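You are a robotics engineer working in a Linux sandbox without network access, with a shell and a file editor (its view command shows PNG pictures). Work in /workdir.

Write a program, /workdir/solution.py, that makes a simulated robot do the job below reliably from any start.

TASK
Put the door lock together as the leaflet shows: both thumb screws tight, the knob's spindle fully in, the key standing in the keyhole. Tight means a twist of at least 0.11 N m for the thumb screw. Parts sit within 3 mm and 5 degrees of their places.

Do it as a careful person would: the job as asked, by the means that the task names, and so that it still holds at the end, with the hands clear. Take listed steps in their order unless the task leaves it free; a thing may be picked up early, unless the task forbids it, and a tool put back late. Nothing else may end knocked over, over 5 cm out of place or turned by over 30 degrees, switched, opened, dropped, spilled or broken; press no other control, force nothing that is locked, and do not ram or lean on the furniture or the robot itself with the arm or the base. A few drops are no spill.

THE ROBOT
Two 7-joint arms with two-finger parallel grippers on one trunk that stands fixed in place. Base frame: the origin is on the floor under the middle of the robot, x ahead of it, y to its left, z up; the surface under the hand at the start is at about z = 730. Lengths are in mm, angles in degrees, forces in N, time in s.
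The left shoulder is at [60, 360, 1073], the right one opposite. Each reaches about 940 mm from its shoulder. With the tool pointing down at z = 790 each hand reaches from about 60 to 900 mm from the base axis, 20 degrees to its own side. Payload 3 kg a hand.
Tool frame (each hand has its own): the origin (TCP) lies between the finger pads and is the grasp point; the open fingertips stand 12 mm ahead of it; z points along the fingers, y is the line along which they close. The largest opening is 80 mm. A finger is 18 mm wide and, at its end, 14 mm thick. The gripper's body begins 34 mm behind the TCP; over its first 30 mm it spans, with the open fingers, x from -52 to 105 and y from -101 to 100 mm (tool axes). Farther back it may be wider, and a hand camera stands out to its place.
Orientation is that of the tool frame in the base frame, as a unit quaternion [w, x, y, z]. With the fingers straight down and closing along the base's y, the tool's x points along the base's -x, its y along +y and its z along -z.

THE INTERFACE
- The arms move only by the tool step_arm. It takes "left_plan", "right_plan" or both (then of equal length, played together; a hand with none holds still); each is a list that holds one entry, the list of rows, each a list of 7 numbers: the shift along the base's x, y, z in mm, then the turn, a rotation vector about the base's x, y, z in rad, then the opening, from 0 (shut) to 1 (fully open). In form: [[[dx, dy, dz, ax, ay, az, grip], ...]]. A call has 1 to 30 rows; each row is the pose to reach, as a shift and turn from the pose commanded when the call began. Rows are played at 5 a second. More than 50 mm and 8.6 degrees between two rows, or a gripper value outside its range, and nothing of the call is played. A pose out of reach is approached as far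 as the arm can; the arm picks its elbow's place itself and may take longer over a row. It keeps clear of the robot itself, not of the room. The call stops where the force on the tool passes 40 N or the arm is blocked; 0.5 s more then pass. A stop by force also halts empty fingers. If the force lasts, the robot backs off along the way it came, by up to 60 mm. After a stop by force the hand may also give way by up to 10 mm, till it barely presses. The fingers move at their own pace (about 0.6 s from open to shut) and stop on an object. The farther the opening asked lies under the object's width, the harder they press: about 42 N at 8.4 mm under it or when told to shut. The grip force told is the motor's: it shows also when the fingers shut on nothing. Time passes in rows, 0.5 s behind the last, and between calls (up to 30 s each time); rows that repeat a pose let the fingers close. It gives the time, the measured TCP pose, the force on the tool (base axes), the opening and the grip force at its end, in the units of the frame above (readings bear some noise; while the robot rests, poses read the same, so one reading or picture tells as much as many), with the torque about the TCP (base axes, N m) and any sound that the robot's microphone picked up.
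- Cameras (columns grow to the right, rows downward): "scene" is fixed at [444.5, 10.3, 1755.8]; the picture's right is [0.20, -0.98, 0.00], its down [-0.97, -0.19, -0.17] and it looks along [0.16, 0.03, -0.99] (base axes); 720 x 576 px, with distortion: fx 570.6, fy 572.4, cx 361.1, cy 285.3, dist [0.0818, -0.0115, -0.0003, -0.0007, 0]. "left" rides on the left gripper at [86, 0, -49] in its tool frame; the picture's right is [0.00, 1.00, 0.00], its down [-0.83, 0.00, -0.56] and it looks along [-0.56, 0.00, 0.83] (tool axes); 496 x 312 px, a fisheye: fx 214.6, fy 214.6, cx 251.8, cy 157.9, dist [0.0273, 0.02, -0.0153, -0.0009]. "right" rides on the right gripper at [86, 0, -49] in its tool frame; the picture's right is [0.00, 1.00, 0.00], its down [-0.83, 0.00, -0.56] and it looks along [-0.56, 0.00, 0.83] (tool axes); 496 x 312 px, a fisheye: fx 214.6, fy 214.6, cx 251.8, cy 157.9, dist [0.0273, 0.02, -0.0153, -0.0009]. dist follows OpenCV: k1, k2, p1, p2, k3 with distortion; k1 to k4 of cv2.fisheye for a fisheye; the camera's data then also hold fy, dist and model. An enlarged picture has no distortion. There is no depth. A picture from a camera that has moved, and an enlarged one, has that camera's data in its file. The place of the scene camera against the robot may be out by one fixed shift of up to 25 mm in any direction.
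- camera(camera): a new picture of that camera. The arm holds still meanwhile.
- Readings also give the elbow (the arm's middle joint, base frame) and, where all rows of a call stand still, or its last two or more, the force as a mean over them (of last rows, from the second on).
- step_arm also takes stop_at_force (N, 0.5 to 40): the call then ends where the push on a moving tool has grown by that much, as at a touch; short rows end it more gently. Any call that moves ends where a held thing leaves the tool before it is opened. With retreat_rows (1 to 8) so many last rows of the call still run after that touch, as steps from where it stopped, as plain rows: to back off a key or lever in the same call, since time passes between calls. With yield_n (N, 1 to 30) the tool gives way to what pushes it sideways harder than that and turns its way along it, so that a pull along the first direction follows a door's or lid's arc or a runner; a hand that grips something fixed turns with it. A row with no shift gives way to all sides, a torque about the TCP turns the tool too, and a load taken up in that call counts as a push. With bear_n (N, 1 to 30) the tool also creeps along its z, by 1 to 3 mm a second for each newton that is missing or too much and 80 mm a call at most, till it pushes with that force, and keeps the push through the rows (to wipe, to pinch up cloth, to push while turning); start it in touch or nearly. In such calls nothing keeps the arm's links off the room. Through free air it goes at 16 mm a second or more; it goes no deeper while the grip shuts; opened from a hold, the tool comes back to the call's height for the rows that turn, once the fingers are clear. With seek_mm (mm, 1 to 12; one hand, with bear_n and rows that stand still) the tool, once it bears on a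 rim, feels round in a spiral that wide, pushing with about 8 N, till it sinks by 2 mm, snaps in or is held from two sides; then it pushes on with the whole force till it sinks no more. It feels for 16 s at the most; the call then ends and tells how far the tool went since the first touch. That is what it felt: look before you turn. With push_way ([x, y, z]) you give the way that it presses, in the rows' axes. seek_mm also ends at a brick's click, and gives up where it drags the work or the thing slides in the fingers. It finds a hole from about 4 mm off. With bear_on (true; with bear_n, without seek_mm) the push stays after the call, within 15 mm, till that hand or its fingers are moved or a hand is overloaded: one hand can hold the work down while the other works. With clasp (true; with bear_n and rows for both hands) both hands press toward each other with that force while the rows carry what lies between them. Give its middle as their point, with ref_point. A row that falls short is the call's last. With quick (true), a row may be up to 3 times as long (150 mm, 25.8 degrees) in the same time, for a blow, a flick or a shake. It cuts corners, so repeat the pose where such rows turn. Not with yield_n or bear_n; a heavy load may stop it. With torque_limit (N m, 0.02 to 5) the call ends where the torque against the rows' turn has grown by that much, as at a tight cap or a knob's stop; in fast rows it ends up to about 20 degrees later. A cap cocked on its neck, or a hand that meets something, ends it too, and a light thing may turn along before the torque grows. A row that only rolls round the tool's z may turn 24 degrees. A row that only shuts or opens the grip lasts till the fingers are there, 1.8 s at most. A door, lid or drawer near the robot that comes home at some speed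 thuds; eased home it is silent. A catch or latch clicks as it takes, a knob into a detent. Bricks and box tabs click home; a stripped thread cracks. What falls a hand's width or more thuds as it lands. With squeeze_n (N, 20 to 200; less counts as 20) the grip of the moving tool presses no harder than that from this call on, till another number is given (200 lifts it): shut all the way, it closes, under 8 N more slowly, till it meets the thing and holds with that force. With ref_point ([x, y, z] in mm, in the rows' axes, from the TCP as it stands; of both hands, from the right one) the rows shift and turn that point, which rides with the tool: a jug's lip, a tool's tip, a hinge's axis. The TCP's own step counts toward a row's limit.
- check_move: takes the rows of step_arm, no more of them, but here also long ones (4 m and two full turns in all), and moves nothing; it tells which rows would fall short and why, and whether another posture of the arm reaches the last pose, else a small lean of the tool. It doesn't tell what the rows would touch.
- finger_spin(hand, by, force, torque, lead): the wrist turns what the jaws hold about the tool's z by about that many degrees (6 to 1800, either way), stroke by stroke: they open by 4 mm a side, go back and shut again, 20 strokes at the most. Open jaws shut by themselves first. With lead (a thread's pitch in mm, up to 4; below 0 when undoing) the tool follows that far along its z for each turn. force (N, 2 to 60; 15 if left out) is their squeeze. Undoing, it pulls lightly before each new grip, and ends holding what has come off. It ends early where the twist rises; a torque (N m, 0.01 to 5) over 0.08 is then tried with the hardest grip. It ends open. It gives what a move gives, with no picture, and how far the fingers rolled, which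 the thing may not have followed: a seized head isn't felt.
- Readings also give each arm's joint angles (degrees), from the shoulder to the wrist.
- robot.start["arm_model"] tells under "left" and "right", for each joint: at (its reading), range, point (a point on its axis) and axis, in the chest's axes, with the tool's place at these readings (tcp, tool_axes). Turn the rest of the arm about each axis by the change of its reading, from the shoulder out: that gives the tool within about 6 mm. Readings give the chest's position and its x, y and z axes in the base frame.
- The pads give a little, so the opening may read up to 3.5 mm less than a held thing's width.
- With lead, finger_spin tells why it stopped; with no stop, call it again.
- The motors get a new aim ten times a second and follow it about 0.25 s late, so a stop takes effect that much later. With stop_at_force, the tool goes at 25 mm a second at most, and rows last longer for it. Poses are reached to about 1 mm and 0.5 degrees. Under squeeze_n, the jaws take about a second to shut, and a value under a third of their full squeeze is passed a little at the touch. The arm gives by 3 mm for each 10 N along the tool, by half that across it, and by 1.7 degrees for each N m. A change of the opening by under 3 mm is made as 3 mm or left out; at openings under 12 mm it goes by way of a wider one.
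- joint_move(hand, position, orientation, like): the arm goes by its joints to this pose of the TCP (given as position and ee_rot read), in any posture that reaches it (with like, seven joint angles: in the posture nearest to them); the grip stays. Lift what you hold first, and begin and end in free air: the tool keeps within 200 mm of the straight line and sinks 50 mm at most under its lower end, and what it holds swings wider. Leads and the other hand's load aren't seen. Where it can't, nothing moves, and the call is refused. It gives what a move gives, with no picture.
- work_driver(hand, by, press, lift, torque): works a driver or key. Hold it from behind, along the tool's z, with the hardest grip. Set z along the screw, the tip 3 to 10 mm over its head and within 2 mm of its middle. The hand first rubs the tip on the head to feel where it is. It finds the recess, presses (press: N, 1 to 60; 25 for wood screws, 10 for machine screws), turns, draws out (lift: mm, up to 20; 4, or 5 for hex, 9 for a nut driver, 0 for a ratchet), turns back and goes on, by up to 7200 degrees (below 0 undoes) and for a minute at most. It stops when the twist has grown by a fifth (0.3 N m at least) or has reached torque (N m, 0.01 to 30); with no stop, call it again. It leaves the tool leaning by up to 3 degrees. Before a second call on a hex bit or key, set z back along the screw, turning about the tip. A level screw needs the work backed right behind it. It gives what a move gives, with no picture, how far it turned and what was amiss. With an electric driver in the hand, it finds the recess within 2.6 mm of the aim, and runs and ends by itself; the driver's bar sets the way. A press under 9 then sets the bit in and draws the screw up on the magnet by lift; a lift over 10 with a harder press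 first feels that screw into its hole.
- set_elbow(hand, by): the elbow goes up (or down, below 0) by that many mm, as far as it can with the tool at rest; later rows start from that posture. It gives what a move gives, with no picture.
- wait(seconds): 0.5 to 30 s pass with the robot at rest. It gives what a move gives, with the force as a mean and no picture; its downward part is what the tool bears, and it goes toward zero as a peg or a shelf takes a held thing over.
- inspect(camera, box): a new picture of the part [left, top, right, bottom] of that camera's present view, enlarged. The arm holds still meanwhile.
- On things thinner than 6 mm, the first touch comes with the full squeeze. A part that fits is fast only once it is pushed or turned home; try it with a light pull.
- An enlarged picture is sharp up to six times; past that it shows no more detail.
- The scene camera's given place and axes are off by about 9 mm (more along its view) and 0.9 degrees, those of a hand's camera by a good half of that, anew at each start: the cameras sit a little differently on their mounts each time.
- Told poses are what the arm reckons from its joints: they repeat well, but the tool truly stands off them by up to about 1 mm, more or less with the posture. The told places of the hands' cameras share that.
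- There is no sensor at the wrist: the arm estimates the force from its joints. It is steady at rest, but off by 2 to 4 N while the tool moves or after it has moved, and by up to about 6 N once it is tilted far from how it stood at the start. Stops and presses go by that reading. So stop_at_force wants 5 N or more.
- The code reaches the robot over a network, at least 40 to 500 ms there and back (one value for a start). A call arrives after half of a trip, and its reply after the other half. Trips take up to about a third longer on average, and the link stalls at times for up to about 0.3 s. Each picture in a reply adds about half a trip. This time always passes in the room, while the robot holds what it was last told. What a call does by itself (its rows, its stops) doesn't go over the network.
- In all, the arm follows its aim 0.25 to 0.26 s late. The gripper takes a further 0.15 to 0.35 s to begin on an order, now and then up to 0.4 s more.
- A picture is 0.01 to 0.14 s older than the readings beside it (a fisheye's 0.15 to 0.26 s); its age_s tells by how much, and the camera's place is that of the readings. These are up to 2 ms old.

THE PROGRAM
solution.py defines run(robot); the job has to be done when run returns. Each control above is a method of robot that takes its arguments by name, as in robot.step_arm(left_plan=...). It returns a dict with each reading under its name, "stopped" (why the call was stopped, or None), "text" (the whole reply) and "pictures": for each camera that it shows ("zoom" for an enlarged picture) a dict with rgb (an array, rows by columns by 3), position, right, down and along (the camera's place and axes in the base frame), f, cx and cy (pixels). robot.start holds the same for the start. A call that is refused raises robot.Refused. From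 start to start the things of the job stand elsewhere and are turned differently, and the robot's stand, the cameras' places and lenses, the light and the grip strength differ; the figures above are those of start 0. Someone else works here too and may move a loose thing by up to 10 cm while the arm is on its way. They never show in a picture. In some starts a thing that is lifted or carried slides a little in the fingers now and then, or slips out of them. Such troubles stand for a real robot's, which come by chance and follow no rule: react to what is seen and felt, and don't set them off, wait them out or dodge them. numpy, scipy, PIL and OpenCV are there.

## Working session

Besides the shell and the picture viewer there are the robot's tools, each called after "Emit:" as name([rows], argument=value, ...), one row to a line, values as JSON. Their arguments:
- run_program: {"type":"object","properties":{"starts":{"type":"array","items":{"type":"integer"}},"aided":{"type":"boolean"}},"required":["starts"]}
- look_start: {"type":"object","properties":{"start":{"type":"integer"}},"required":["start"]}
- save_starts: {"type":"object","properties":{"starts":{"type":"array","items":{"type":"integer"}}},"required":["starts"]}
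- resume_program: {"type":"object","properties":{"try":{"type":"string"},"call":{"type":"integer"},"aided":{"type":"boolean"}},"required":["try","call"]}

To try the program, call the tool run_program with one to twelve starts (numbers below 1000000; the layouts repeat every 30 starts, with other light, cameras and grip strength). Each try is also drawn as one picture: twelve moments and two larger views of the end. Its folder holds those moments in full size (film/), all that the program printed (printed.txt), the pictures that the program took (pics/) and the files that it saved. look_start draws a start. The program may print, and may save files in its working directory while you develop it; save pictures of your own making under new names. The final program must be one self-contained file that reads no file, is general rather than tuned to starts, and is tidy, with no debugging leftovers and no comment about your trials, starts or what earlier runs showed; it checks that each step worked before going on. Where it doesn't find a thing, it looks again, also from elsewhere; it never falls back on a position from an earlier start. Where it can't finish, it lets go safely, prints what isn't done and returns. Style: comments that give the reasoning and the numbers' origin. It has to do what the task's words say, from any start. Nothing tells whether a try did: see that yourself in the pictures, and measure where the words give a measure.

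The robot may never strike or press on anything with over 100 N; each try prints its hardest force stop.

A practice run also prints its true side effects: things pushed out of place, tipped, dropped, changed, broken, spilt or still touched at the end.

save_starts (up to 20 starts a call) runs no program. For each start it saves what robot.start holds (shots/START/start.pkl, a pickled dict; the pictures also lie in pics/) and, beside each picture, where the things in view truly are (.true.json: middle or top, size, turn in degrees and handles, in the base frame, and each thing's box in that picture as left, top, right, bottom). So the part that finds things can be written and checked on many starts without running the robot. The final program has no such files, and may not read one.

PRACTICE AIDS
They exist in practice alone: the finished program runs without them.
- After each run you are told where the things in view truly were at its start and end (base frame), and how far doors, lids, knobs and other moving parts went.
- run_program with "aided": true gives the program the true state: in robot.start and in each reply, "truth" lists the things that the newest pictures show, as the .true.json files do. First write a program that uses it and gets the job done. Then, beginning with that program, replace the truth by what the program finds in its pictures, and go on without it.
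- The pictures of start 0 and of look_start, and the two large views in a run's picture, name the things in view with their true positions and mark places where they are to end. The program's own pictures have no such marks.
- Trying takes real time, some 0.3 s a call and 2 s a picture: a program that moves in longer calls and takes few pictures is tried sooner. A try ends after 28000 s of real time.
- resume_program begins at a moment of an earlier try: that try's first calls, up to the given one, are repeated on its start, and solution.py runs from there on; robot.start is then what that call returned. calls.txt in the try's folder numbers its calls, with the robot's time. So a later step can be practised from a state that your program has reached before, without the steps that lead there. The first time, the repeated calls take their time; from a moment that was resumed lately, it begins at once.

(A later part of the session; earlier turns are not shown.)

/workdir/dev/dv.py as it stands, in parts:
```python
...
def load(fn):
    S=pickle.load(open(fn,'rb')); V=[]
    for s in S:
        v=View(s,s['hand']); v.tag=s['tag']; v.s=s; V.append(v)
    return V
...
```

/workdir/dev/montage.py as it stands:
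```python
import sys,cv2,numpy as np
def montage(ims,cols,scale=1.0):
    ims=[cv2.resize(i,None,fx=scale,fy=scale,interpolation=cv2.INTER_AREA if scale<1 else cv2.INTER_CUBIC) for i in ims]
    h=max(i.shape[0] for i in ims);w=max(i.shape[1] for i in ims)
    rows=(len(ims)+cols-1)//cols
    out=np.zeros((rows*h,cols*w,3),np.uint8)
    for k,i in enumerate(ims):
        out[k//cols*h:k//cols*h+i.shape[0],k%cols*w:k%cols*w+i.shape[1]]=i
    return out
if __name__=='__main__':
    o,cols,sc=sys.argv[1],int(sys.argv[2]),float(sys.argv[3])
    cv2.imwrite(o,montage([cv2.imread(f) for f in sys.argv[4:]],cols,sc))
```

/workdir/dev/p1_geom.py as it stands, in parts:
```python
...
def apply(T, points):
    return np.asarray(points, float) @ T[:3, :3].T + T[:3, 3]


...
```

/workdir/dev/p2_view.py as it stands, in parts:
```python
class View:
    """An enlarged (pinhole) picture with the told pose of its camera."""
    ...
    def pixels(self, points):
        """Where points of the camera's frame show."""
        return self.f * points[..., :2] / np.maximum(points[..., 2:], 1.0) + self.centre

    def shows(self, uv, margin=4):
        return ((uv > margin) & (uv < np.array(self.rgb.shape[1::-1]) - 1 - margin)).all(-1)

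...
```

Emit:
run_program(starts=[22,23,24,25,26,27,28,29])

```text
start 22: the program ran to its end; ended at 28 s after 29 calls; force stops 0; side effects: none; picture: runs/013_start22/film.png
truly, at the start (base frame, mm): lock case middle [716.0, -83.0, 742.0], turned -69.0 degrees; dead bolt middle [579.0, -27.0, 737.0], turned -81.0 degrees; latch bolt middle [631.0, 125.0, 737.0], turned -31.0 degrees; square-holed follower middle [570.0, -128.0, 739.0], turned -150.0 degrees; latch spring middle [851.0, -248.0, 737.0], turned -64.0 degrees; lock lever middle [783.0, 225.0, 751.0], turned -5.0 degrees; lock lever middle [779.0, 170.0, 751.0], turned -5.0 degrees; lock lever middle [774.0, 115.0, 751.0], turned -5.0 degrees; lock cover middle [779.0, -333.0, 755.0], turned 163.0 degrees; door knob middle [547.0, -311.0, 767.0], turned -161.0 degrees; iron key middle [637.0, -375.0, 774.0], turned -88.0 degrees; thumb screw middle [634.0, -285.0, 767.0], turned -88.0 degrees; thumb screw middle [636.0, -330.0, 767.0], turned -88.0 degrees; screw holder middle [637.0, -360.0, 748.0], turned -88.0 degrees; cover holder middle [767.0, -291.0, 739.0], turned -94.0 degrees; lever holder middle [782.0, 170.0, 740.0], turned -95.0 degrees
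truly, at the end (base frame, mm): lock case middle [716.0, -83.0, 742.0], turned -69.0 degrees; dead bolt middle [579.0, -27.0, 737.0], turned -81.0 degrees; latch bolt middle [631.0, 125.0, 737.0], turned -31.0 degrees; square-holed follower middle [570.0, -128.0, 739.0], turned -150.0 degrees; latch spring middle [851.0, -248.0, 737.0], turned -64.0 degrees; lock lever middle [783.0, 225.0, 751.0], turned -5.0 degrees; lock lever middle [779.0, 170.0, 751.0], turned -5.0 degrees; lock lever middle [774.0, 115.0, 751.0], turned -5.0 degrees; lock cover middle [779.0, -333.0, 755.0], turned 163.0 degrees; door knob middle [547.0, -311.0, 767.0], turned -161.0 degrees; iron key middle [637.0, -375.0, 774.0], turned -88.0 degrees; thumb screw middle [634.0, -285.0, 767.0], turned -88.0 degrees; thumb screw middle [636.0, -330.0, 767.0], turned -88.0 degrees; screw holder middle [637.0, -360.0, 748.0], turned -88.0 degrees; cover holder middle [767.0, -291.0, 739.0], turned -94.0 degrees

start 23: the program ran to its end; ended at 35 s after 29 calls; force stops 0; side effects: none; picture: runs/013_start23/film.png
truly, at the start (base frame, mm): lock case middle [731.0, 77.0, 742.0], turned 87.0 degrees; dead bolt middle [784.0, 471.0, 737.0], turned -42.0 degrees; latch bolt middle [571.0, 285.0, 737.0], turned -121.0 degrees; square-holed follower middle [611.0, -79.0, 739.0], turned -165.0 degrees; latch spring middle [573.0, 10.0, 737.0], turned -13.0 degrees; lock lever middle [780.0, 363.0, 751.0], turned 5.0 degrees; lock lever middle [786.0, 308.0, 751.0], turned 5.0 degrees; lock lever middle [791.0, 254.0, 751.0], turned 5.0 degrees; lock cover middle [782.0, -153.0, 751.0], turned 71.0 degrees; door knob middle [555.0, -228.0, 767.0], turned 94.0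 degrees; iron key middle [636.0, -251.0, 774.0], turned -85.0 degrees; thumb screw middle [628.0, -161.0, 767.0], turned -85.0 degrees; thumb screw middle [632.0, -206.0, 767.0], turned -85.0 degrees; screw holder middle [635.0, -236.0, 748.0], turned -85.0 degrees; cover holder middle [747.0, -88.0, 739.0], turned -78.0 degrees; lever holder middle [789.0, 309.0, 740.0], turned -85.0 degrees
truly, at the end (base frame, mm): lock case middle [731.0, 77.0, 742.0], turned 87.0 degrees; dead bolt middle [784.0, 471.0, 737.0], turned -42.0 degrees; latch bolt middle [571.0, 285.0, 737.0], turned -121.0 degrees; square-holed follower middle [611.0, -79.0, 739.0], turned -165.0 degrees; latch spring middle [573.0, 10.0, 737.0], turned -13.0 degrees; lock lever middle [780.0, 363.0, 751.0], turned 5.0 degrees; lock lever middle [786.0, 308.0, 751.0], turned 5.0 degrees; lock lever middle [791.0, 254.0, 751.0], turned 5.0 degrees; lock cover middle [782.0, -153.0, 751.0], turned 71.0 degrees; door knob middle [555.0, -228.0, 767.0], turned 94.0 degrees; iron key middle [636.0, -251.0, 774.0], turned -85.0 degrees; thumb screw middle [628.0, -161.0, 767.0], turned -85.0 degrees; thumb screw middle [632.0, -206.0, 767.0], turned -85.0 degrees; screw holder middle [635.0, -236.0, 748.0], turned -85.0 degrees; cover holder middle [747.0, -88.0, 739.0], turned -78.0 degrees; lever holder middle [789.0, 309.0, 740.0], turned -85.0 degrees

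start 24: the program ran to its end; ended at 34 s after 29 calls; force stops 0; side effects: none; picture: runs/013_start24/film.png
truly, at the start (base frame, mm): lock case middle [748.0, 30.0, 742.0], turned -58.0 degrees; dead bolt middle [609.0, 302.0, 737.0], turned -81.0 degrees; latch bolt middle [682.0, 274.0, 737.0], turned -97.0 degrees; square-holed follower middle [555.0, -195.0, 739.0], turned 159.0 degrees; latch spring middle [872.0, -325.0, 737.0], turned -132.0 degrees; lock lever middle [774.0, 377.0, 751.0], turned 11.0 degrees; lock lever middle [784.0, 323.0, 751.0], turned 11.0 degrees; lock lever middle [794.0, 269.0, 751.0], turned 11.0 degrees; lock cover middle [790.0, -193.0, 755.0], turned -87.0 degrees; door knob middle [711.0, -410.0, 746.0], turned 90.0 degrees; iron key middle [646.0, -291.0, 774.0], turned -85.0 degrees; thumb screw middle [638.0, -201.0, 767.0], turned -85.0 degrees; thumb screw middle [642.0, -246.0, 767.0], turned -85.0 degrees; lever holder middle [788.0, 324.0, 740.0], turned -79.0 degrees; screw holder middle [645.0, -276.0, 748.0], turned -85.0 degrees; lock leaflet middle [1010.0, 68.0, 863.0], turned -82.0 degrees
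truly, at the end (base frame, mm): lock case middle [748.0, 30.0, 742.0], turned -58.0 degrees; dead bolt middle [609.0, 302.0, 737.0], turned -81.0 degrees; latch bolt middle [682.0, 274.0, 737.0], turned -97.0 degrees; square-holed follower middle [555.0, -195.0, 739.0], turned 159.0 degrees; latch spring middle [872.0, -325.0, 737.0], turned -132.0 degrees; lock lever middle [774.0, 377.0, 751.0], turned 11.0 degrees; lock lever middle [784.0, 323.0, 751.0], turned 11.0 degrees; lock lever middle [794.0, 269.0, 751.0], turned 11.0 degrees; lock cover middle [790.0, -193.0, 755.0], turned -87.0 degrees; door knob middle [711.0, -410.0, 746.0], turned 90.0 degrees; iron key middle [646.0, -291.0, 774.0], turned -85.0 degrees; thumb screw middle [638.0, -201.0, 767.0], turned -85.0 degrees; thumb screw middle [642.0, -246.0, 767.0], turned -85.0 degrees; screw holder middle [645.0, -276.0, 748.0], turned -85.0 degrees; cover holder middle [771.0, -196.0, 739.0], turned -87.0 degrees; lever holder middle [788.0, 324.0, 740.0], turned -79.0 degrees

start 25: the program ran to its end; ended at 27 s after 29 calls; force stops 0; side effects: none; picture: runs/013_start25/film.png
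truly, at the start (base frame, mm): lock case middle [679.0, 146.0, 742.0], turned -85.0 degrees; dead bolt middle [728.0, 327.0, 737.0], turned -95.0 degrees; latch bolt middle [772.0, 135.0, 737.0], turned -90.0 degrees; square-holed follower middle [577.0, 37.0, 739.0], turned 154.0 degrees; latch spring middle [851.0, 269.0, 737.0], turned -143.0 degrees; lock lever middle [838.0, 467.0, 751.0], turned -10.0 degrees; lock lever middle [828.0, 413.0, 751.0], turned -10.0 degrees; lock lever middle [818.0, 359.0, 751.0], turned -10.0 degrees; lock cover middle [749.0, -155.0, 750.0], turned -98.0 degrees; door knob middle [845.0, 86.0, 767.0], turned -101.0 degrees; iron key middle [632.0, -147.0, 774.0], turned -89.0 degrees; thumb screw middle [630.0, -57.0, 767.0], turned -89.0 degrees; thumb screw middle [631.0, -102.0, 767.0], turned -89.0 degrees; screw holder middle [631.0, -132.0, 748.0], turned -89.0 degrees; cover holder middle [754.0, -72.0, 739.0], turned -86.0 degrees
truly, at the end (base frame, mm): lock case middle [679.0, 146.0, 742.0], turned -85.0 degrees; dead bolt middle [728.0, 327.0, 737.0], turned -95.0 degrees; latch bolt middle [772.0, 135.0, 737.0], turned -90.0 degrees; square-holed follower middle [577.0, 37.0, 739.0], turned 154.0 degrees; latch spring middle [851.0, 269.0, 737.0], turned -143.0 degrees; lock lever middle [838.0, 467.0, 751.0], turned -10.0 degrees; lock lever middle [828.0, 413.0, 751.0], turned -10.0 degrees; lock lever middle [818.0, 359.0, 751.0], turned -10.0 degrees; lock cover middle [749.0, -155.0, 750.0], turned -98.0 degrees; door knob middle [845.0, 86.0, 767.0], turned -101.0 degrees; iron key middle [632.0, -147.0, 774.0], turned -89.0 degrees; thumb screw middle [630.0, -57.0, 767.0], turned -89.0 degrees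; thumb screw middle [631.0, -102.0, 767.0], turned -89.0 degrees; screw holder middle [631.0, -132.0, 748.0], turned -89.0 degrees; cover holder middle [754.0, -72.0, 739.0], turned -86.0 degrees

start 26: the program ran to its end; ended at 34 s after 29 calls; force stops 0; side effects: none; picture: runs/013_start26/film.png
truly, at the start (base frame, mm): lock case middle [799.0, 59.0, 742.0], turned -7.0 degrees; dead bolt middle [640.0, 243.0, 737.0], turned -26.0 degrees; latch bolt middle [715.0, 423.0, 737.0], turned -158.0 degrees; square-holed follower middle [536.0, 181.0, 739.0], turned 101.0 degrees; latch spring middle [599.0, -357.0, 737.0], turned 51.0 degrees; lock lever middle [815.0, 297.0, 751.0], turned -7.0 degrees; lock lever middle [808.0, 242.0, 751.0], turned -7.0 degrees; lock lever middle [801.0, 188.0, 751.0], turned -7.0 degrees; lock cover middle [633.0, 31.0, 737.0], turned 102.0 degrees; door knob middle [709.0, -378.0, 767.0], turned -153.0 degrees; iron key middle [618.0, -206.0, 774.0], turned -86.0 degrees; thumb screw middle [611.0, -117.0, 767.0], turned -86.0 degrees; thumb screw middle [614.0, -161.0, 767.0], turned -86.0 degrees; screw holder middle [617.0, -191.0, 748.0], turned -86.0 degrees; cover holder middle [770.0, -170.0, 739.0], turned -90.0 degrees; lever holder middle [811.0, 242.0, 740.0], turned -97.0 degrees
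truly, at the end (base frame, mm): lock case middle [799.0, 59.0, 742.0], turned -7.0 degrees; dead bolt middle [640.0, 243.0, 737.0], turned -26.0 degrees; latch bolt middle [715.0, 423.0, 737.0], turned -158.0 degrees; square-holed follower middle [536.0, 181.0, 739.0], turned 101.0 degrees; latch spring middle [599.0, -357.0, 737.0], turned 51.0 degrees; lock lever middle [815.0, 297.0, 751.0], turned -7.0 degrees; lock lever middle [808.0, 242.0, 751.0], turned -7.0 degrees; lock lever middle [801.0, 188.0, 751.0], turned -7.0 degrees; lock cover middle [633.0, 31.0, 737.0], turned 102.0 degrees; door knob middle [709.0, -378.0, 767.0], turned -153.0 degrees; iron key middle [618.0, -206.0, 774.0], turned -86.0 degrees; thumb screw middle [611.0, -117.0, 767.0], turned -86.0 degrees; thumb screw middle [614.0, -161.0, 767.0], turned -86.0 degrees; screw holder middle [617.0, -191.0, 748.0], turned -86.0 degrees; cover holder middle [770.0, -170.0, 739.0], turned -90.0 degrees

start 27: the program ran to its end; ended at 42 s after 29 calls; force stops 0; side effects: none; picture: runs/013_start27/film.png
truly, at the start (base frame, mm): lock case middle [645.0, 38.0, 742.0], turned 94.0 degrees; dead bolt middle [799.0, -6.0, 737.0], turned -87.0 degrees; latch bolt middle [678.0, 241.0, 737.0], turned -68.0 degrees; square-holed follower middle [590.0, 231.0, 739.0], turned 104.0 degrees; latch spring middle [890.0, 52.0, 737.0], turned -62.0 degrees; lock lever middle [801.0, 330.0, 751.0], turned -3.0 degrees; lock lever middle [799.0, 275.0, 751.0], turned -3.0 degrees; lock lever middle [796.0, 220.0, 751.0], turned -3.0 degrees; lock cover middle [869.0, -65.0, 745.0], turned 94.0 degrees; door knob middle [731.0, -433.0, 767.0], turned 137.0 degrees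; iron key middle [701.0, -219.0, 774.0], turned -75.0 degrees; thumb screw middle [678.0, -132.0, 767.0], turned -75.0 degrees; thumb screw middle [690.0, -176.0, 767.0], turned -75.0 degrees; screw holder middle [697.0, -205.0, 748.0], turned -75.0 degrees; cover holder middle [829.0, -199.0, 739.0], turned -91.0 degrees
truly, at the end (base frame, mm): lock case middle [645.0, 38.0, 742.0], turned 94.0 degrees; dead bolt middle [799.0, -6.0, 737.0], turned -87.0 degrees; latch bolt middle [678.0, 241.0, 737.0], turned -68.0 degrees; square-holed follower middle [590.0, 231.0, 739.0], turned 104.0 degrees; latch spring middle [890.0, 52.0, 737.0], turned -62.0 degrees; lock lever middle [801.0, 330.0, 751.0], turned -3.0 degrees; lock lever middle [799.0, 275.0, 751.0], turned -3.0 degrees; lock lever middle [796.0, 220.0, 751.0], turned -3.0 degrees; lock cover middle [869.0, -65.0, 745.0], turned 94.0 degrees; door knob middle [731.0, -433.0, 767.0], turned 137.0 degrees; iron key middle [701.0, -219.0, 774.0], turned -75.0 degrees; thumb screw middle [678.0, -132.0, 767.0], turned -75.0 degrees; thumb screw middle [690.0, -176.0, 767.0], turned -75.0 degrees; screw holder middle [697.0, -205.0, 748.0], turned -75.0 degrees; cover holder middle [829.0, -199.0, 739.0], turned -91.0 degrees

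start 28: the program ran to its end; ended at 35 s after 29 calls; force stops 0; side effects: none; picture: runs/013_start28/film.png
truly, at the start (base frame, mm): lock case middle [711.0, 159.0, 742.0], turned -90.0 degrees; dead bolt middle [568.0, 234.0, 737.0], turned 75.0 degrees; latch bolt middle [682.0, 403.0, 737.0], turned -100.0 degrees; square-holed follower middle [872.0, 120.0, 739.0], turned 19.0 degrees; latch spring middle [543.0, -19.0, 737.0], turned -108.0 degrees; lock lever middle [774.0, 443.0, 751.0], turned 10.0 degrees; lock lever middle [784.0, 389.0, 751.0], turned 10.0 degrees; lock lever middle [794.0, 335.0, 751.0], turned 10.0 degrees; lock cover middle [779.0, -81.0, 755.0], turned -66.0 degrees; door knob middle [563.0, -182.0, 767.0], turned -95.0 degrees; iron key middle [647.0, -122.0, 774.0], turned -87.0 degrees; thumb screw middle [642.0, -32.0, 767.0], turned -87.0 degrees; thumb screw middle [645.0, -77.0, 767.0], turned -87.0 degrees; screw holder middle [646.0, -107.0, 748.0], turned -87.0 degrees; cover holder middle [750.0, -123.0, 739.0], turned -85.0 degrees
truly, at the end (base frame, mm): lock case middle [711.0, 159.0, 742.0], turned -90.0 degrees; dead bolt middle [568.0, 234.0, 737.0], turned 75.0 degrees; latch bolt middle [682.0, 403.0, 737.0], turned -100.0 degrees; square-holed follower middle [872.0, 120.0, 739.0], turned 19.0 degrees; latch spring middle [543.0, -19.0, 737.0], turned -108.0 degrees; lock lever middle [774.0, 443.0, 751.0], turned 10.0 degrees; lock lever middle [784.0, 389.0, 751.0], turned 10.0 degrees; lock lever middle [794.0, 335.0, 751.0], turned 10.0 degrees; lock cover middle [779.0, -81.0, 755.0], turned -66.0 degrees; door knob middle [563.0, -182.0, 767.0], turned -95.0 degrees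; iron key middle [647.0, -122.0, 774.0], turned -87.0 degrees; thumb screw middle [642.0, -32.0, 767.0], turned -87.0 degrees; thumb screw middle [645.0, -77.0, 767.0], turned -87.0 degrees; screw holder middle [646.0, -107.0, 748.0], turned -87.0 degrees; cover holder middle [750.0, -123.0, 739.0], turned -85.0 degrees; lever holder middle [788.0, 390.0, 740.0], turned -80.0 degrees

start 29: the program ran to its end; ended at 30 s after 29 calls; force stops 0; side effects: none; picture: runs/013_start29/film.png
truly, at the start (base frame, mm): lock case middle [770.0, 75.0, 742.0], turned -89.0 degrees; dead bolt middle [576.0, 315.0, 737.0], turned -77.0 degrees; latch bolt middle [676.0, 386.0, 737.0], turned -89.0 degrees; square-holed follower middle [648.0, 3.0, 739.0], turned -165.0 degrees; latch spring middle [646.0, 207.0, 737.0], turned 17.0 degrees; lock lever middle [775.0, 323.0, 751.0], turned 6.0 degrees; lock lever middle [780.0, 269.0, 751.0], turned 6.0 degrees; lock lever middle [786.0, 214.0, 751.0], turned 6.0 degrees; lock cover middle [785.0, -227.0, 752.0], turned 36.0 degrees; door knob middle [555.0, -263.0, 767.0], turned 23.0 degrees; iron key middle [640.0, -253.0, 774.0], turned -91.0 degrees; thumb screw middle [642.0, -163.0, 767.0], turned -91.0 degrees; thumb screw middle [641.0, -208.0, 767.0], turned -91.0 degrees; screw holder middle [640.0, -238.0, 748.0], turned -91.0 degrees; lever holder middle [784.0, 269.0, 740.0], turned -84.0 degrees; cover holder middle [766.0, -163.0, 739.0], turned -86.0 degrees
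truly, at the end (base frame, mm): lock case middle [770.0, 75.0, 742.0], turned -89.0 degrees; dead bolt middle [576.0, 315.0, 737.0], turned -77.0 degrees; latch bolt middle [676.0, 386.0, 737.0], turned -89.0 degrees; square-holed follower middle [648.0, 3.0, 739.0], turned -165.0 degrees; latch spring middle [646.0, 207.0, 737.0], turned 17.0 degrees; lock lever middle [775.0, 323.0, 751.0], turned 6.0 degrees; lock lever middle [780.0, 269.0, 751.0], turned 6.0 degrees; lock lever middle [786.0, 214.0, 751.0], turned 6.0 degrees; lock cover middle [785.0, -227.0, 752.0], turned 36.0 degrees; door knob middle [555.0, -263.0, 767.0], turned 23.0 degrees; iron key middle [640.0, -253.0, 774.0], turned -91.0 degrees; thumb screw middle [642.0, -163.0, 767.0], turned -91.0 degrees; thumb screw middle [641.0, -208.0, 767.0], turned -91.0 degrees; screw holder middle [640.0, -238.0, 748.0], turned -91.0 degrees; cover holder middle [766.0, -163.0, 739.0], turned -86.0 degrees
```

```bash
cd /workdir
cat >> dev/dv.py <<'E'
import glob,json
def pics(d,pat='*_zoom.json'):
    out=[]
    for f in sorted(glob.glob(d+'/pics/'+pat)):
        p=json.load(open(f)); p['rgb']=cv2.imread(f[:-4]+'png')[:,:,::-1].copy(); p['file']=f; out.append(p)
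    return out
def survey(n):
    d=[d for k in ('009','011','012','013') for d in glob.glob(f'/workdir/runs/{k}_start{n}')][0]
    return [View(p,'left' if i<10 else 'right') for i,p in enumerate(pics(d))]
def truth(n):
    out={}
    for c in ('scene','left','right'):
        t=json.load(open(f'/workdir/shots/{n}/pics/000_{c}.true.json'))
        for x in (t if isinstance(t,list) else t['things']): out[(x['name'],tuple(x.get('middle',x.get('top'))))]=x
    return list(out.values())
E
head -c 900 shots/1/pics/000_scene.true.json; echo; cat > /tmp/v.py <<'E'
exec(open('/workdir/dev/dv.py').read())
def mosaic(V,res=1.0):
    y=np.arange(620,-560,-1/res); x=np.arange(1000,480,-1/res); Y,X=np.meshgrid(y,x); P=np.stack([X,Y,np.full_like(X,738)],-1)
    out=np.zeros(P.shape,np.uint8); best=np.full(X.shape,1e9)
    for v in V:
        if v.f<500: continue
        uv=np.float32(v.pixels(apply(inv(v.told),P))); d=np.abs(Y-v.told[1,3])+np.where(v.shows(uv,1),0,2e9)
        im=cv2.remap(v.rgb[:,:,::-1],uv,None,cv2.INTER_LINEAR); m=d<best; out[m]=im[m]; best[m]=d[m]
    return out
cv2.imwrite('/workdir/out/a.png',montage([mosaic(survey(n),0.55) for n in range(1,16)],3))
cv2.imwrite('/workdir/out/b.png',montage([mosaic(survey(n),0.55) for n in range(15,30)],3))
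E
python3 /tmp/v.py
```

```text
{"time_s": 0.0, "things": [{"name": "lock case", "centre": [693.0, 50.0, 742.0], "size": [152.0, 110.0, 24.0], "yaw": 122.0, "tilt": 0, "foot_top_z": [730.0, 754.0], "box": [239, 315, 364, 382]}, {"name": "dead bolt", "centre": [599.0, 369.0, 737.0], "size": [118.0, 32.0, 15.0], "yaw": -68.0, "tilt": 0, "foot_top_z": [730.0, 745.0], "box": [66, 291, 145, 313]}, {"name": "latch bolt", "centre": [689.0, 338.0, 737.0], "size": [144.0, 26.0, 15.0], "yaw": 98.0, "tilt": 0, "foot_top_z": [730.0, 745.0], "box": [127, 266, 204, 302]}, {"name": "square-holed follower", "centre": [686.0, -128.0, 739.0], "size": [19.0, 28.0, 17.0], "yaw": -162.0, "tilt": 0, "foot_top_z": [730.0, 747.0], "box": [397, 393, 421, 413]}, {"name": "latch spring", "centre": [611.0, 224.0, 737.0], "size": [62.0, 24.0, 14.0], "yaw": -9.0, "tilt": 0, "foot_top_z": [730.0, 744.0], "box": [155, 321, 190, 343]}, {"name": "lock 
```

View /workdir/out/a.png

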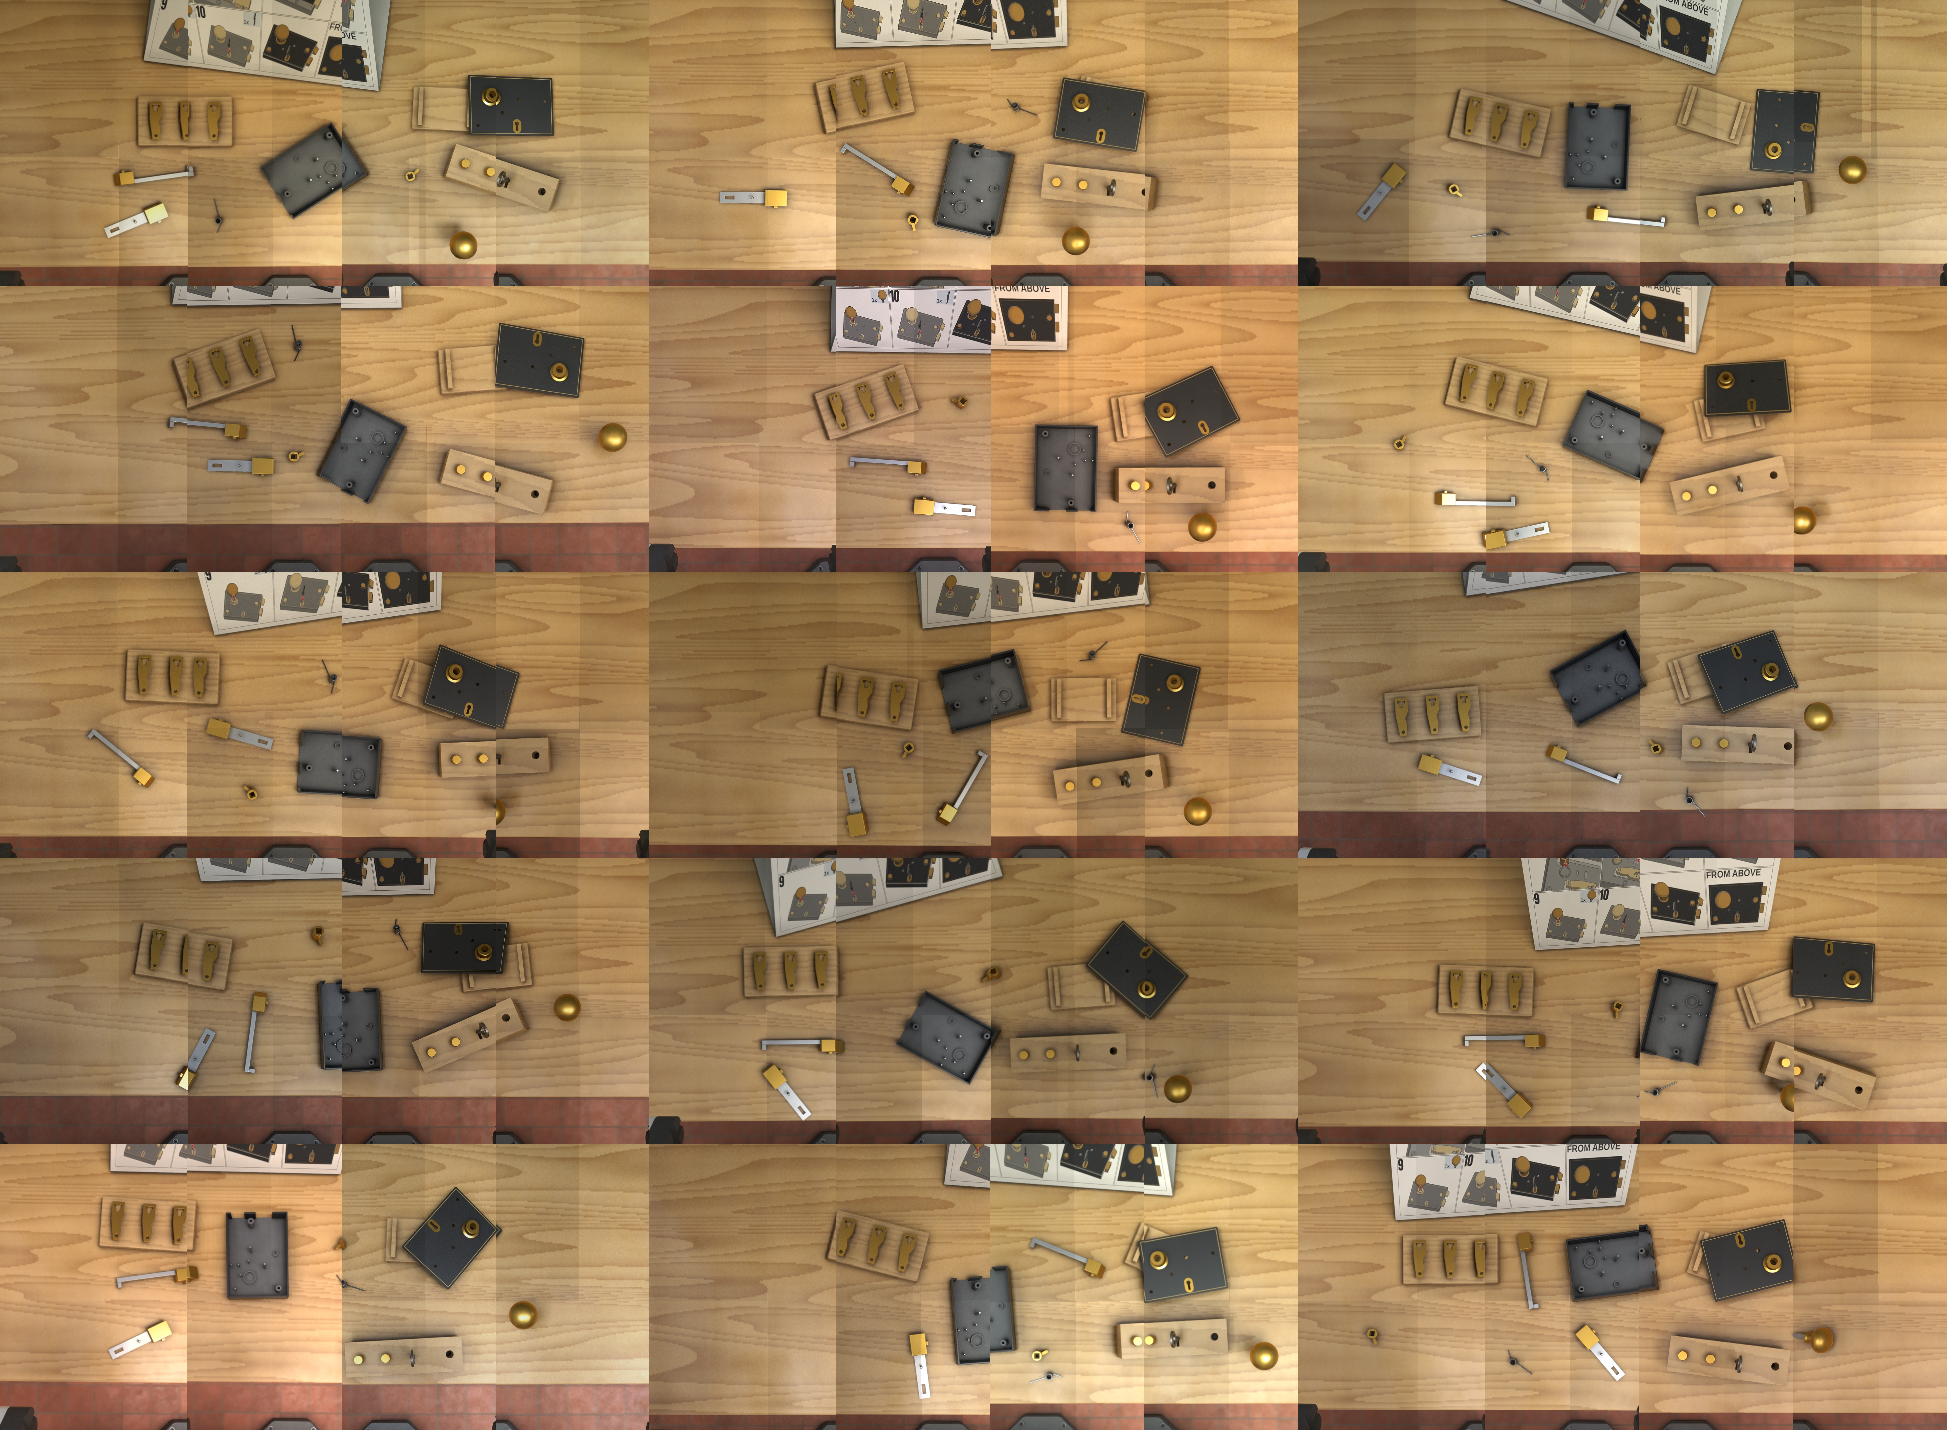

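View /workdir/out/b.png

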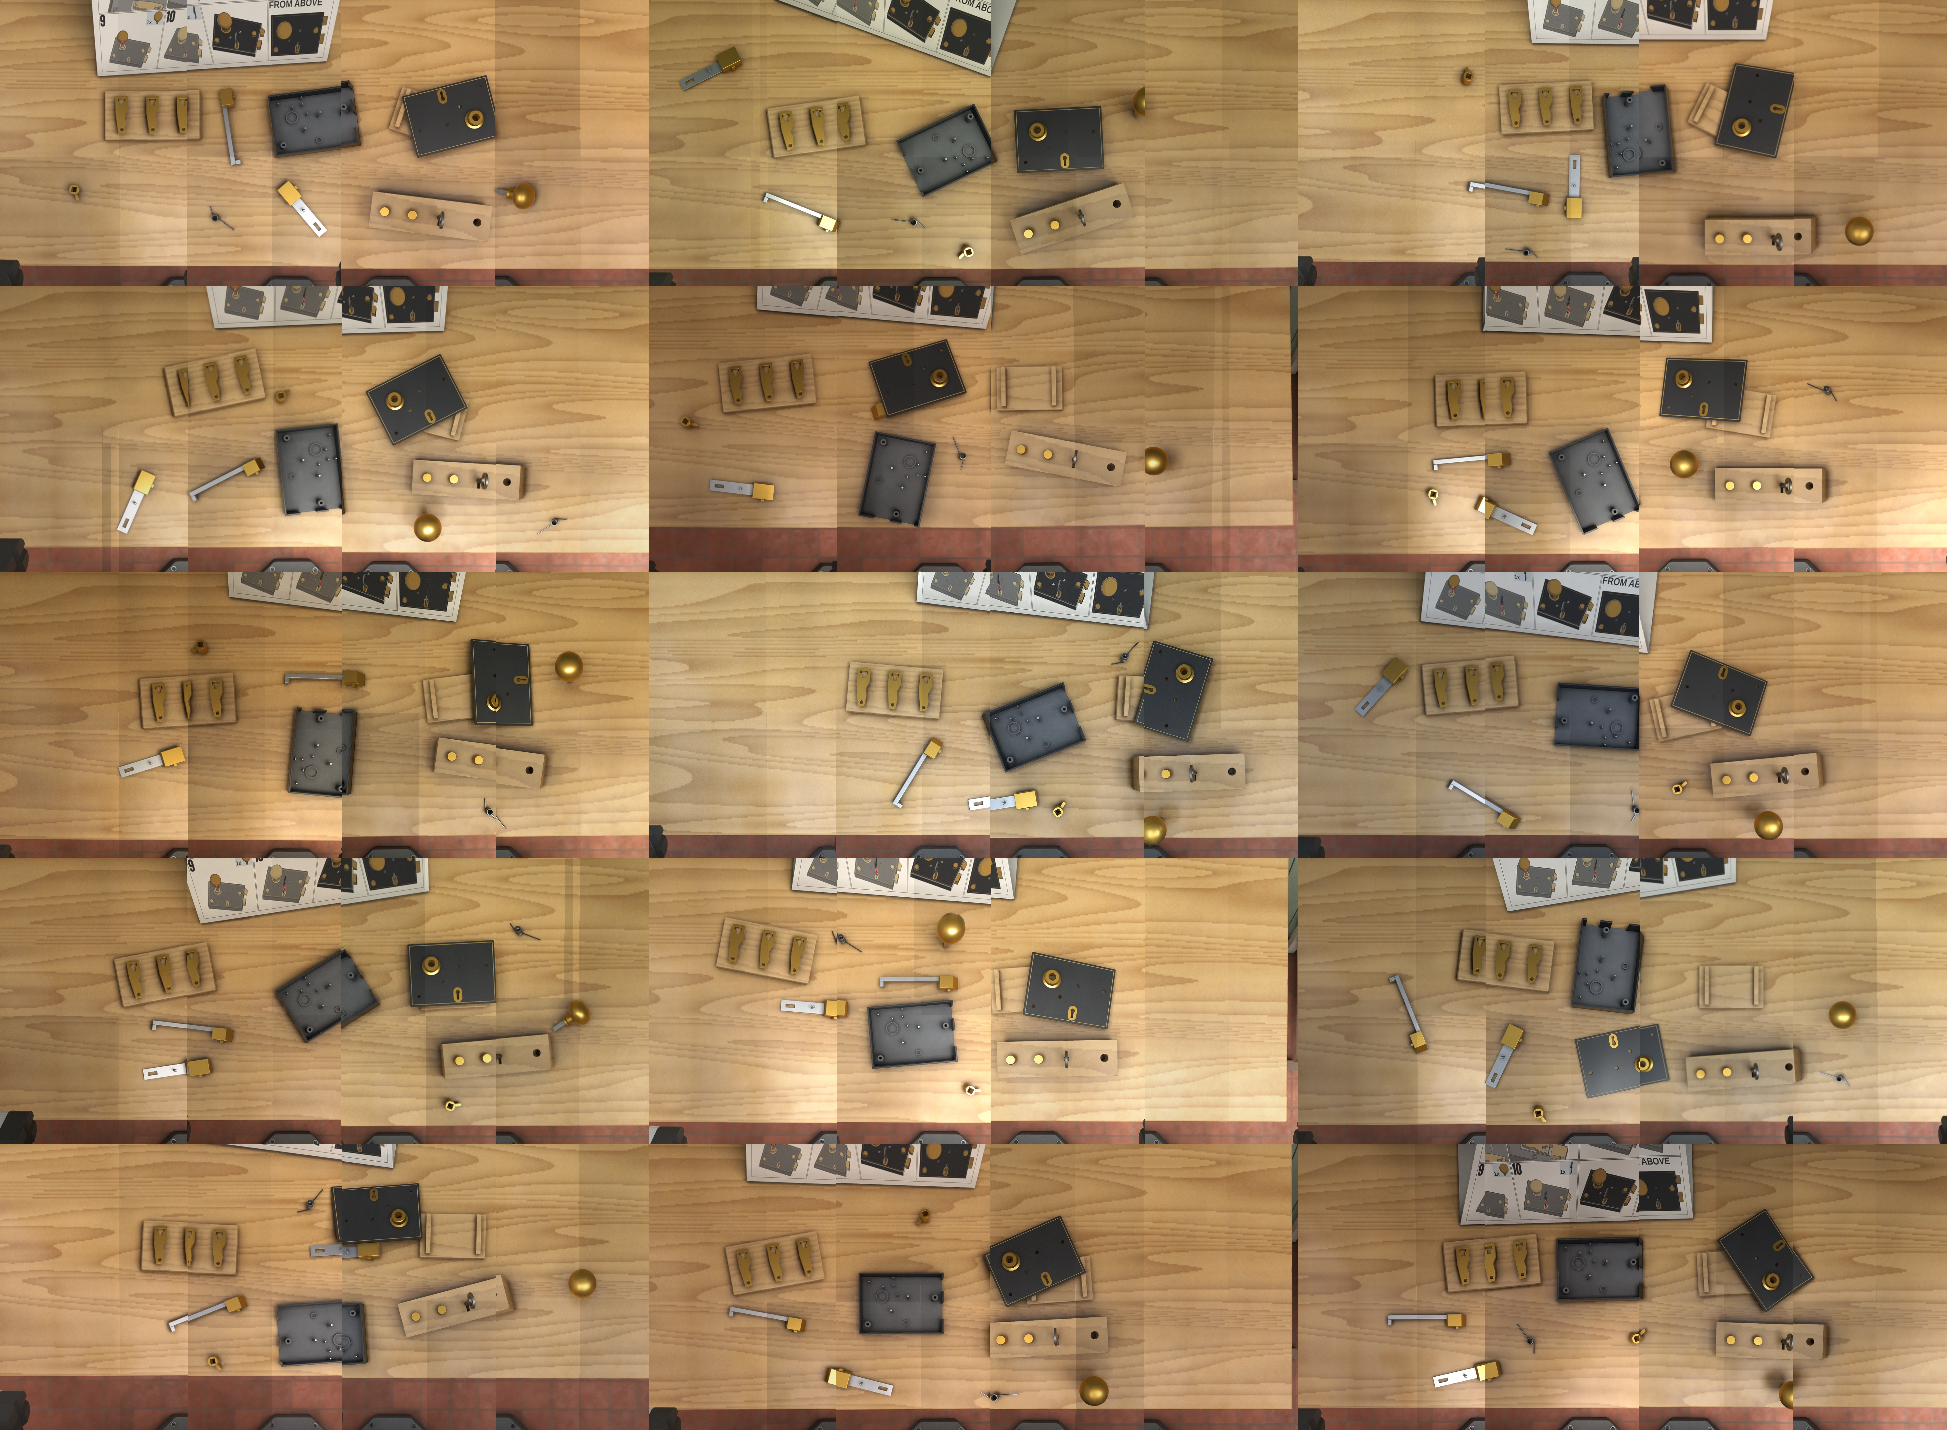

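```bash
cd /workdir
cat runs/009_start0/printed.txt | cut -c1-90; cat dev/e6.py
```

```text
0 [ 0.05 -0.05  0.  ] [-0.05  0.05  0.  ] [-0.    0.01  0.  ] [1.0, -1.9, 0.4]
0 [ 0.04 -0.21  0.  ] [-0.09  0.27  0.  ] [-0.    0.01  0.  ] [1.0, -1.9, 0.4]
0 [ 0.52  0.38 -0.  ] [ 0.39 -0.11  0.1 ] [-0.03  0.04 -0.01] [0.3, -1.8, 0.8]
0 [-0.51 -0.25  0.  ] [0.09 0.24 0.  ] [0.   0.01 0.01] [0.5, -1.6, 0.6]
0 [-0.93 -0.09 -0.  ] [-0.08  0.13  0.1 ] [-0.01  0.   -0.  ] [1.1, -1.8, 0.6]
0 [-0.29 -0.22 -0.  ] [0.22 0.34 0.1 ] [-0.02  0.01 -0.  ] [1.1, -1.7, 0.7]
0 [ 0.16  0.42 -0.  ] [ 0.05 -0.07  0.1 ] [-0.02  0.01 -0.  ] [1.1, -1.8, 0.7]
0 [ 0.55 -0.27  0.  ] [-0.5   0.19  0.1 ] [-0.02  0.01 -0.  ] [1.0, -1.8, 0.7]
1 [ 0.36  0.04 -0.  ] [0.44 0.35 0.1 ] [ 0.    0.02 -0.01] [0.5, -1.8, 0.5]
1 [-0.37 -0.18  0.  ] [0.81 0.54 0.1 ] [-0.    0.02 -0.01] [0.4, -1.7, 0.5]
1 [-0.4  -0.08 -0.  ] [ 0.22 -0.48 -0.2 ] [-0.    0.02 -0.01] [0.7, -1.2, 0.3]
1 [0.22 0.09 0.  ] [-0.   -0.56 -0.2 ] [-0.    0.02 -0.01] [0.9, -1.1, 0.4]
1 [-0.26 -0.05  0.  ] [ 0.26 -0.51 -0.2 ] [-0.    0.02 -0.01] [0.8, -1.2, 0.4]
1 [ 0.6 -0.5  0. ] [-0.34 -0.01 -0.2 ] [-0.    0.02 -0.01] [0.9, -1.2, 0.3]
1 [0.54 0.31 0.  ] [-0.08 -0.32  0.1 ] [-0.01  0.   -0.  ] [0.6, -1.3, 0.5]
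1 [-0.13  0.58  0.  ] [-0.15  0.19  0.1 ] [-0.01  0.02 -0.  ] [0.8, -1.9, 0.5]
2 [0.72 0.53 0.  ] [ 0.03 -0.33  0.1 ] [-0.    0.02 -0.01] [-0.3, -1.5, 1.9]
2 [-0.48 -0.    0.  ] [ 0.41 -0.33  0.6 ] [-0.    0.02 -0.01] [-0.3, -1.2, 1.7]
2 [-0.52  0.16  0.  ] [0.13 0.31 0.5 ] [-0.    0.02  0.  ] [-0.3, -1.6, 1.5]
2 [ 0.28 -0.47 -0.  ] [-0.05 -0.01  0.  ] [-0.    0.01 -0.01] [-0.5, -1.1, 1.3]
2 [-0.17 -0.47  0.  ] [ 0.42 -0.65  0.6 ] [-0.01  0.01 -0.01] [0.1, -0.7, 1.0]
2 [-0.2   0.13 -0.  ] [ 0.52 -0.38  0.5 ] [-0.01  0.01 -0.01] [0.7, -0.6, 0.1]
2 [0.63 0.53 0.  ] [-0.31 -0.31  0.3 ] [-0.    0.01 -0.01] [0.4, -1.2, 0.4]
2 [-0.88  0.02  0.  ] [ 0.47 -0.33  0.3 ] [-0.01  0.02 -0.01] [0.4, -0.9, 0.3]
3 [ 0.4  -0.25  0.  ] [-0.03  0.02  0.7 ] [-0.01  0.02 -0.  ] [0.7, -1.5, 0.5]
3 [-0.53 -0.26  0.  ] [0.4  0.29 0.5 ] [-0.01  0.02 -0.01] [0.9, -0.4, 1.1]
3 [0.02 0.8  0.  ] [ 0.38 -0.52  0.2 ] [-0.01  0.02 -0.01] [0.6, 0.1, 0.9]
3 [-0.25 -0.15 -0.  ] [ 0.53 -0.26  0.7 ] [-0.01  0.02 -0.01] [0.2, -0.7, 1.0]
3 [-0.51  0.25  0.  ] [0.04 0.18 0.6 ] [-0.02  0.02 -0.02] [-0.4, -0.7, 0.4]
3 [ 0.52 -0.3   0.  ] [-0.18 -0.41  0.2 ] [-0.02  0.02 -0.  ] [0.9, -0.3, 1.4]
3 [-0.11  0.63 -0.  ] [-0.06  0.26 -0.2 ] [-0.01  0.02 -0.02] [0.0, -0.4, 0.8]
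3 [-0.29  0.1   0.  ] [-0.27 -0.04  0.3 ] [-0.02  0.03 -0.01] [0.0, -0.5, 0.8]
4 [ 0.06 -0.23 -4.  ] [ 0.27 -0.81 -0.2 ] [-0.    0.02 -0.01] [-0.3, -0.5, 0.6]
4 [-0.56  0.2  -4.  ] [ 0.13 -0.41  0.2 ] [-0.02  0.03 -0.03] [0.0, -0.3, 0.8]
4 [-0.07 -0.43 -4.  ] [-0.1   0.22  0.2 ] [-0.    0.01 -0.02] [-0.5, 0.1, 0.8]
4 [-0.51 -0.29 -4.  ] [-0.09  0.4   0.2 ] [-0.02  0.02 -0.03] [-0.1, 0.3, 0.2]
4 [-0.9   0.15 -4.  ] [ 0.01 -0.25 -0.2 ] [-0.03  0.02 -0.01] [0.6, -0.1, 0.6]
4 [ 0.04 -0.03 -4.  ] [-0.14 -0.42  0.3 ] [-0.03  0.03 -0.01] [-0.2, 0.1, 0.4]
4 [ 0.28 -0.3  -4.  ] [-0.21  0.08 -0.2 ] [-0.01  0.02 -0.01] [-0.2, 0.3, 1.1]
4 [ 0.29  0.34 -4.  ] [-0.2  -0.25  0.4 ] [-0.02  0.01 -0.03] [-0.1, -0.2, 0.7]
def run(robot):
    b=Bot(robot)
    def rows(h,rr,**kw): return b.call('step_arm',**{h+'_plan':[[[float(v) for v in x] for x in rr]]},**kw)
    h='right'; b.move(h,[640,0,900],Rz(20)@DOWN,hold=3)
    def cam():
        z=robot.camera(camera=h)['pictures'][h]; return z['position'],np.array([z['right'],z['down'],z['along']]).T
    p0,A0=cam()
    def series(name,steps,n=1,**kw):
        out=[];acc=np.zeros(6); p0,A0=cam()
        for d in steps:
            d=np.array(d,float); r=rows(h,[[*d,1]]*n,**kw); acc+=d; p,A=cam()
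            out.append([*acc[:2],*(p-p0)[:2],np.degrees(acc[5]),np.degrees(Rot.from_matrix(A@A0.T).as_rotvec())[2]])
        out=np.array(out); print(name)
        for row in out.T: 
            if np.abs(row).max()>0.03: print(' '.join('%.2f'%v for v in row))
    S=[[.15,.2,0,0,0,0]]*16+[[-.15,-.2,0,0,0,0]]*12
    series('plain',S)
    series('force',S[6:22],stop_at_force=10)
    series('yaw',[[0,0,0,0,0,0.001]]*8)
    series('with turn',[[.15,.2,0,0,0,0.01*(-1)**k] for k in range(12)])
    series('yield',S[:10],yield_n=20)
```

```bash
cd /workdir; python3 - <<'E'
s=open('dev/dv.py').read()
s=s.replace("out[(x['name'],tuple(x.get('middle',x.get('top'))))]=x","out[(x['name'],tuple(x['centre']))]=x")
open('dev/dv.py','w').write(s)
E
cat > /tmp/v.py <<'E'
exec(open('/workdir/dev/dv.py').read())
V=load('/workdir/dev/orbit0.pkl')
ims=[V[i].rgb[:,:,::-1] for i in (132,140,147,200,215,228)]
S=survey(8); ims+= [S[16].rgb[:,:,::-1],S[18].rgb[:,:,::-1]]
cv2.imwrite('/workdir/out/a.png',montage(ims,4,1))
for n in (0,8,12,20,24):
  for t in truth(n):
    if 'holder' in t['name'] and n in(0,) or 'leaflet' in t['name'] or (n==24 and 'knob' in t['name']) or (n==0 and ('key' in t['name'] or 'knob' in t['name'] or 'thumb' in t['name'])): print(n,{k:v for k,v in t.items() if k!='box'})
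E
python3 /tmp/v.py
```

```text
0 {'name': 'door knob', 'centre': [570.0, -193.0, 767.0], 'size': [46.0, 46.0, 74.0], 'yaw': -126.0, 'tilt': 0, 'foot_top_z': [730.0, 803.0]}
0 {'name': 'iron key', 'centre': [649.0, -187.0, 774.0], 'size': [9.0, 27.0, 76.0], 'yaw': -90.0, 'tilt': 0, 'foot_top_z': [736.0, 812.0]}
0 {'name': 'thumb screw', 'centre': [648.0, -97.0, 767.0], 'size': [16.0, 16.0, 20.0], 'yaw': -90.0, 'tilt': 0, 'foot_top_z': [757.0, 777.0]}
0 {'name': 'thumb screw', 'centre': [648.0, -142.0, 767.0], 'size': [16.0, 16.0, 20.0], 'yaw': -90.0, 'tilt': 0, 'foot_top_z': [757.0, 777.0]}
0 {'name': 'screw holder', 'centre': [649.0, -172.0, 748.0], 'size': [200.0, 60.0, 36.0], 'yaw': -90.0, 'tilt': 0, 'foot_top_z': [730.0, 766.0]}
0 {'name': 'cover holder', 'centre': [775.0, -149.0, 739.0], 'size': [120.0, 80.0, 18.0], 'yaw': -78.0, 'tilt': 0, 'foot_top_z': [730.0, 748.0]}
0 {'name': 'lever holder', 'centre': [829.0, 347.0, 740.0], 'size': [170.0, 90.0, 20.0], 'yaw': -94.0, 'tilt': 0, 'foot_top_z': [730.0, 750.0]}
20 {'name': 'lock leaflet', 'centre': [1002.0, 72.0, 863.0], 'size': [420.0, 193.0, 265.0], 'yaw': -92.0, 'tilt': 0, 'foot_top_z': [730.0, 995.0]}
24 {'name': 'door knob', 'centre': [711.0, -410.0, 746.0], 'size': [46.0, 46.0, 74.0], 'yaw': 90.0, 'tilt': 71, 'foot_top_z': [708.0, 783.0]}
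24 {'name': 'lock leaflet', 'centre': [1010.0, 68.0, 863.0], 'size': [420.0, 193.0, 265.0], 'yaw': -82.0, 'tilt': 0, 'foot_top_z': [730.0, 995.0]}
```

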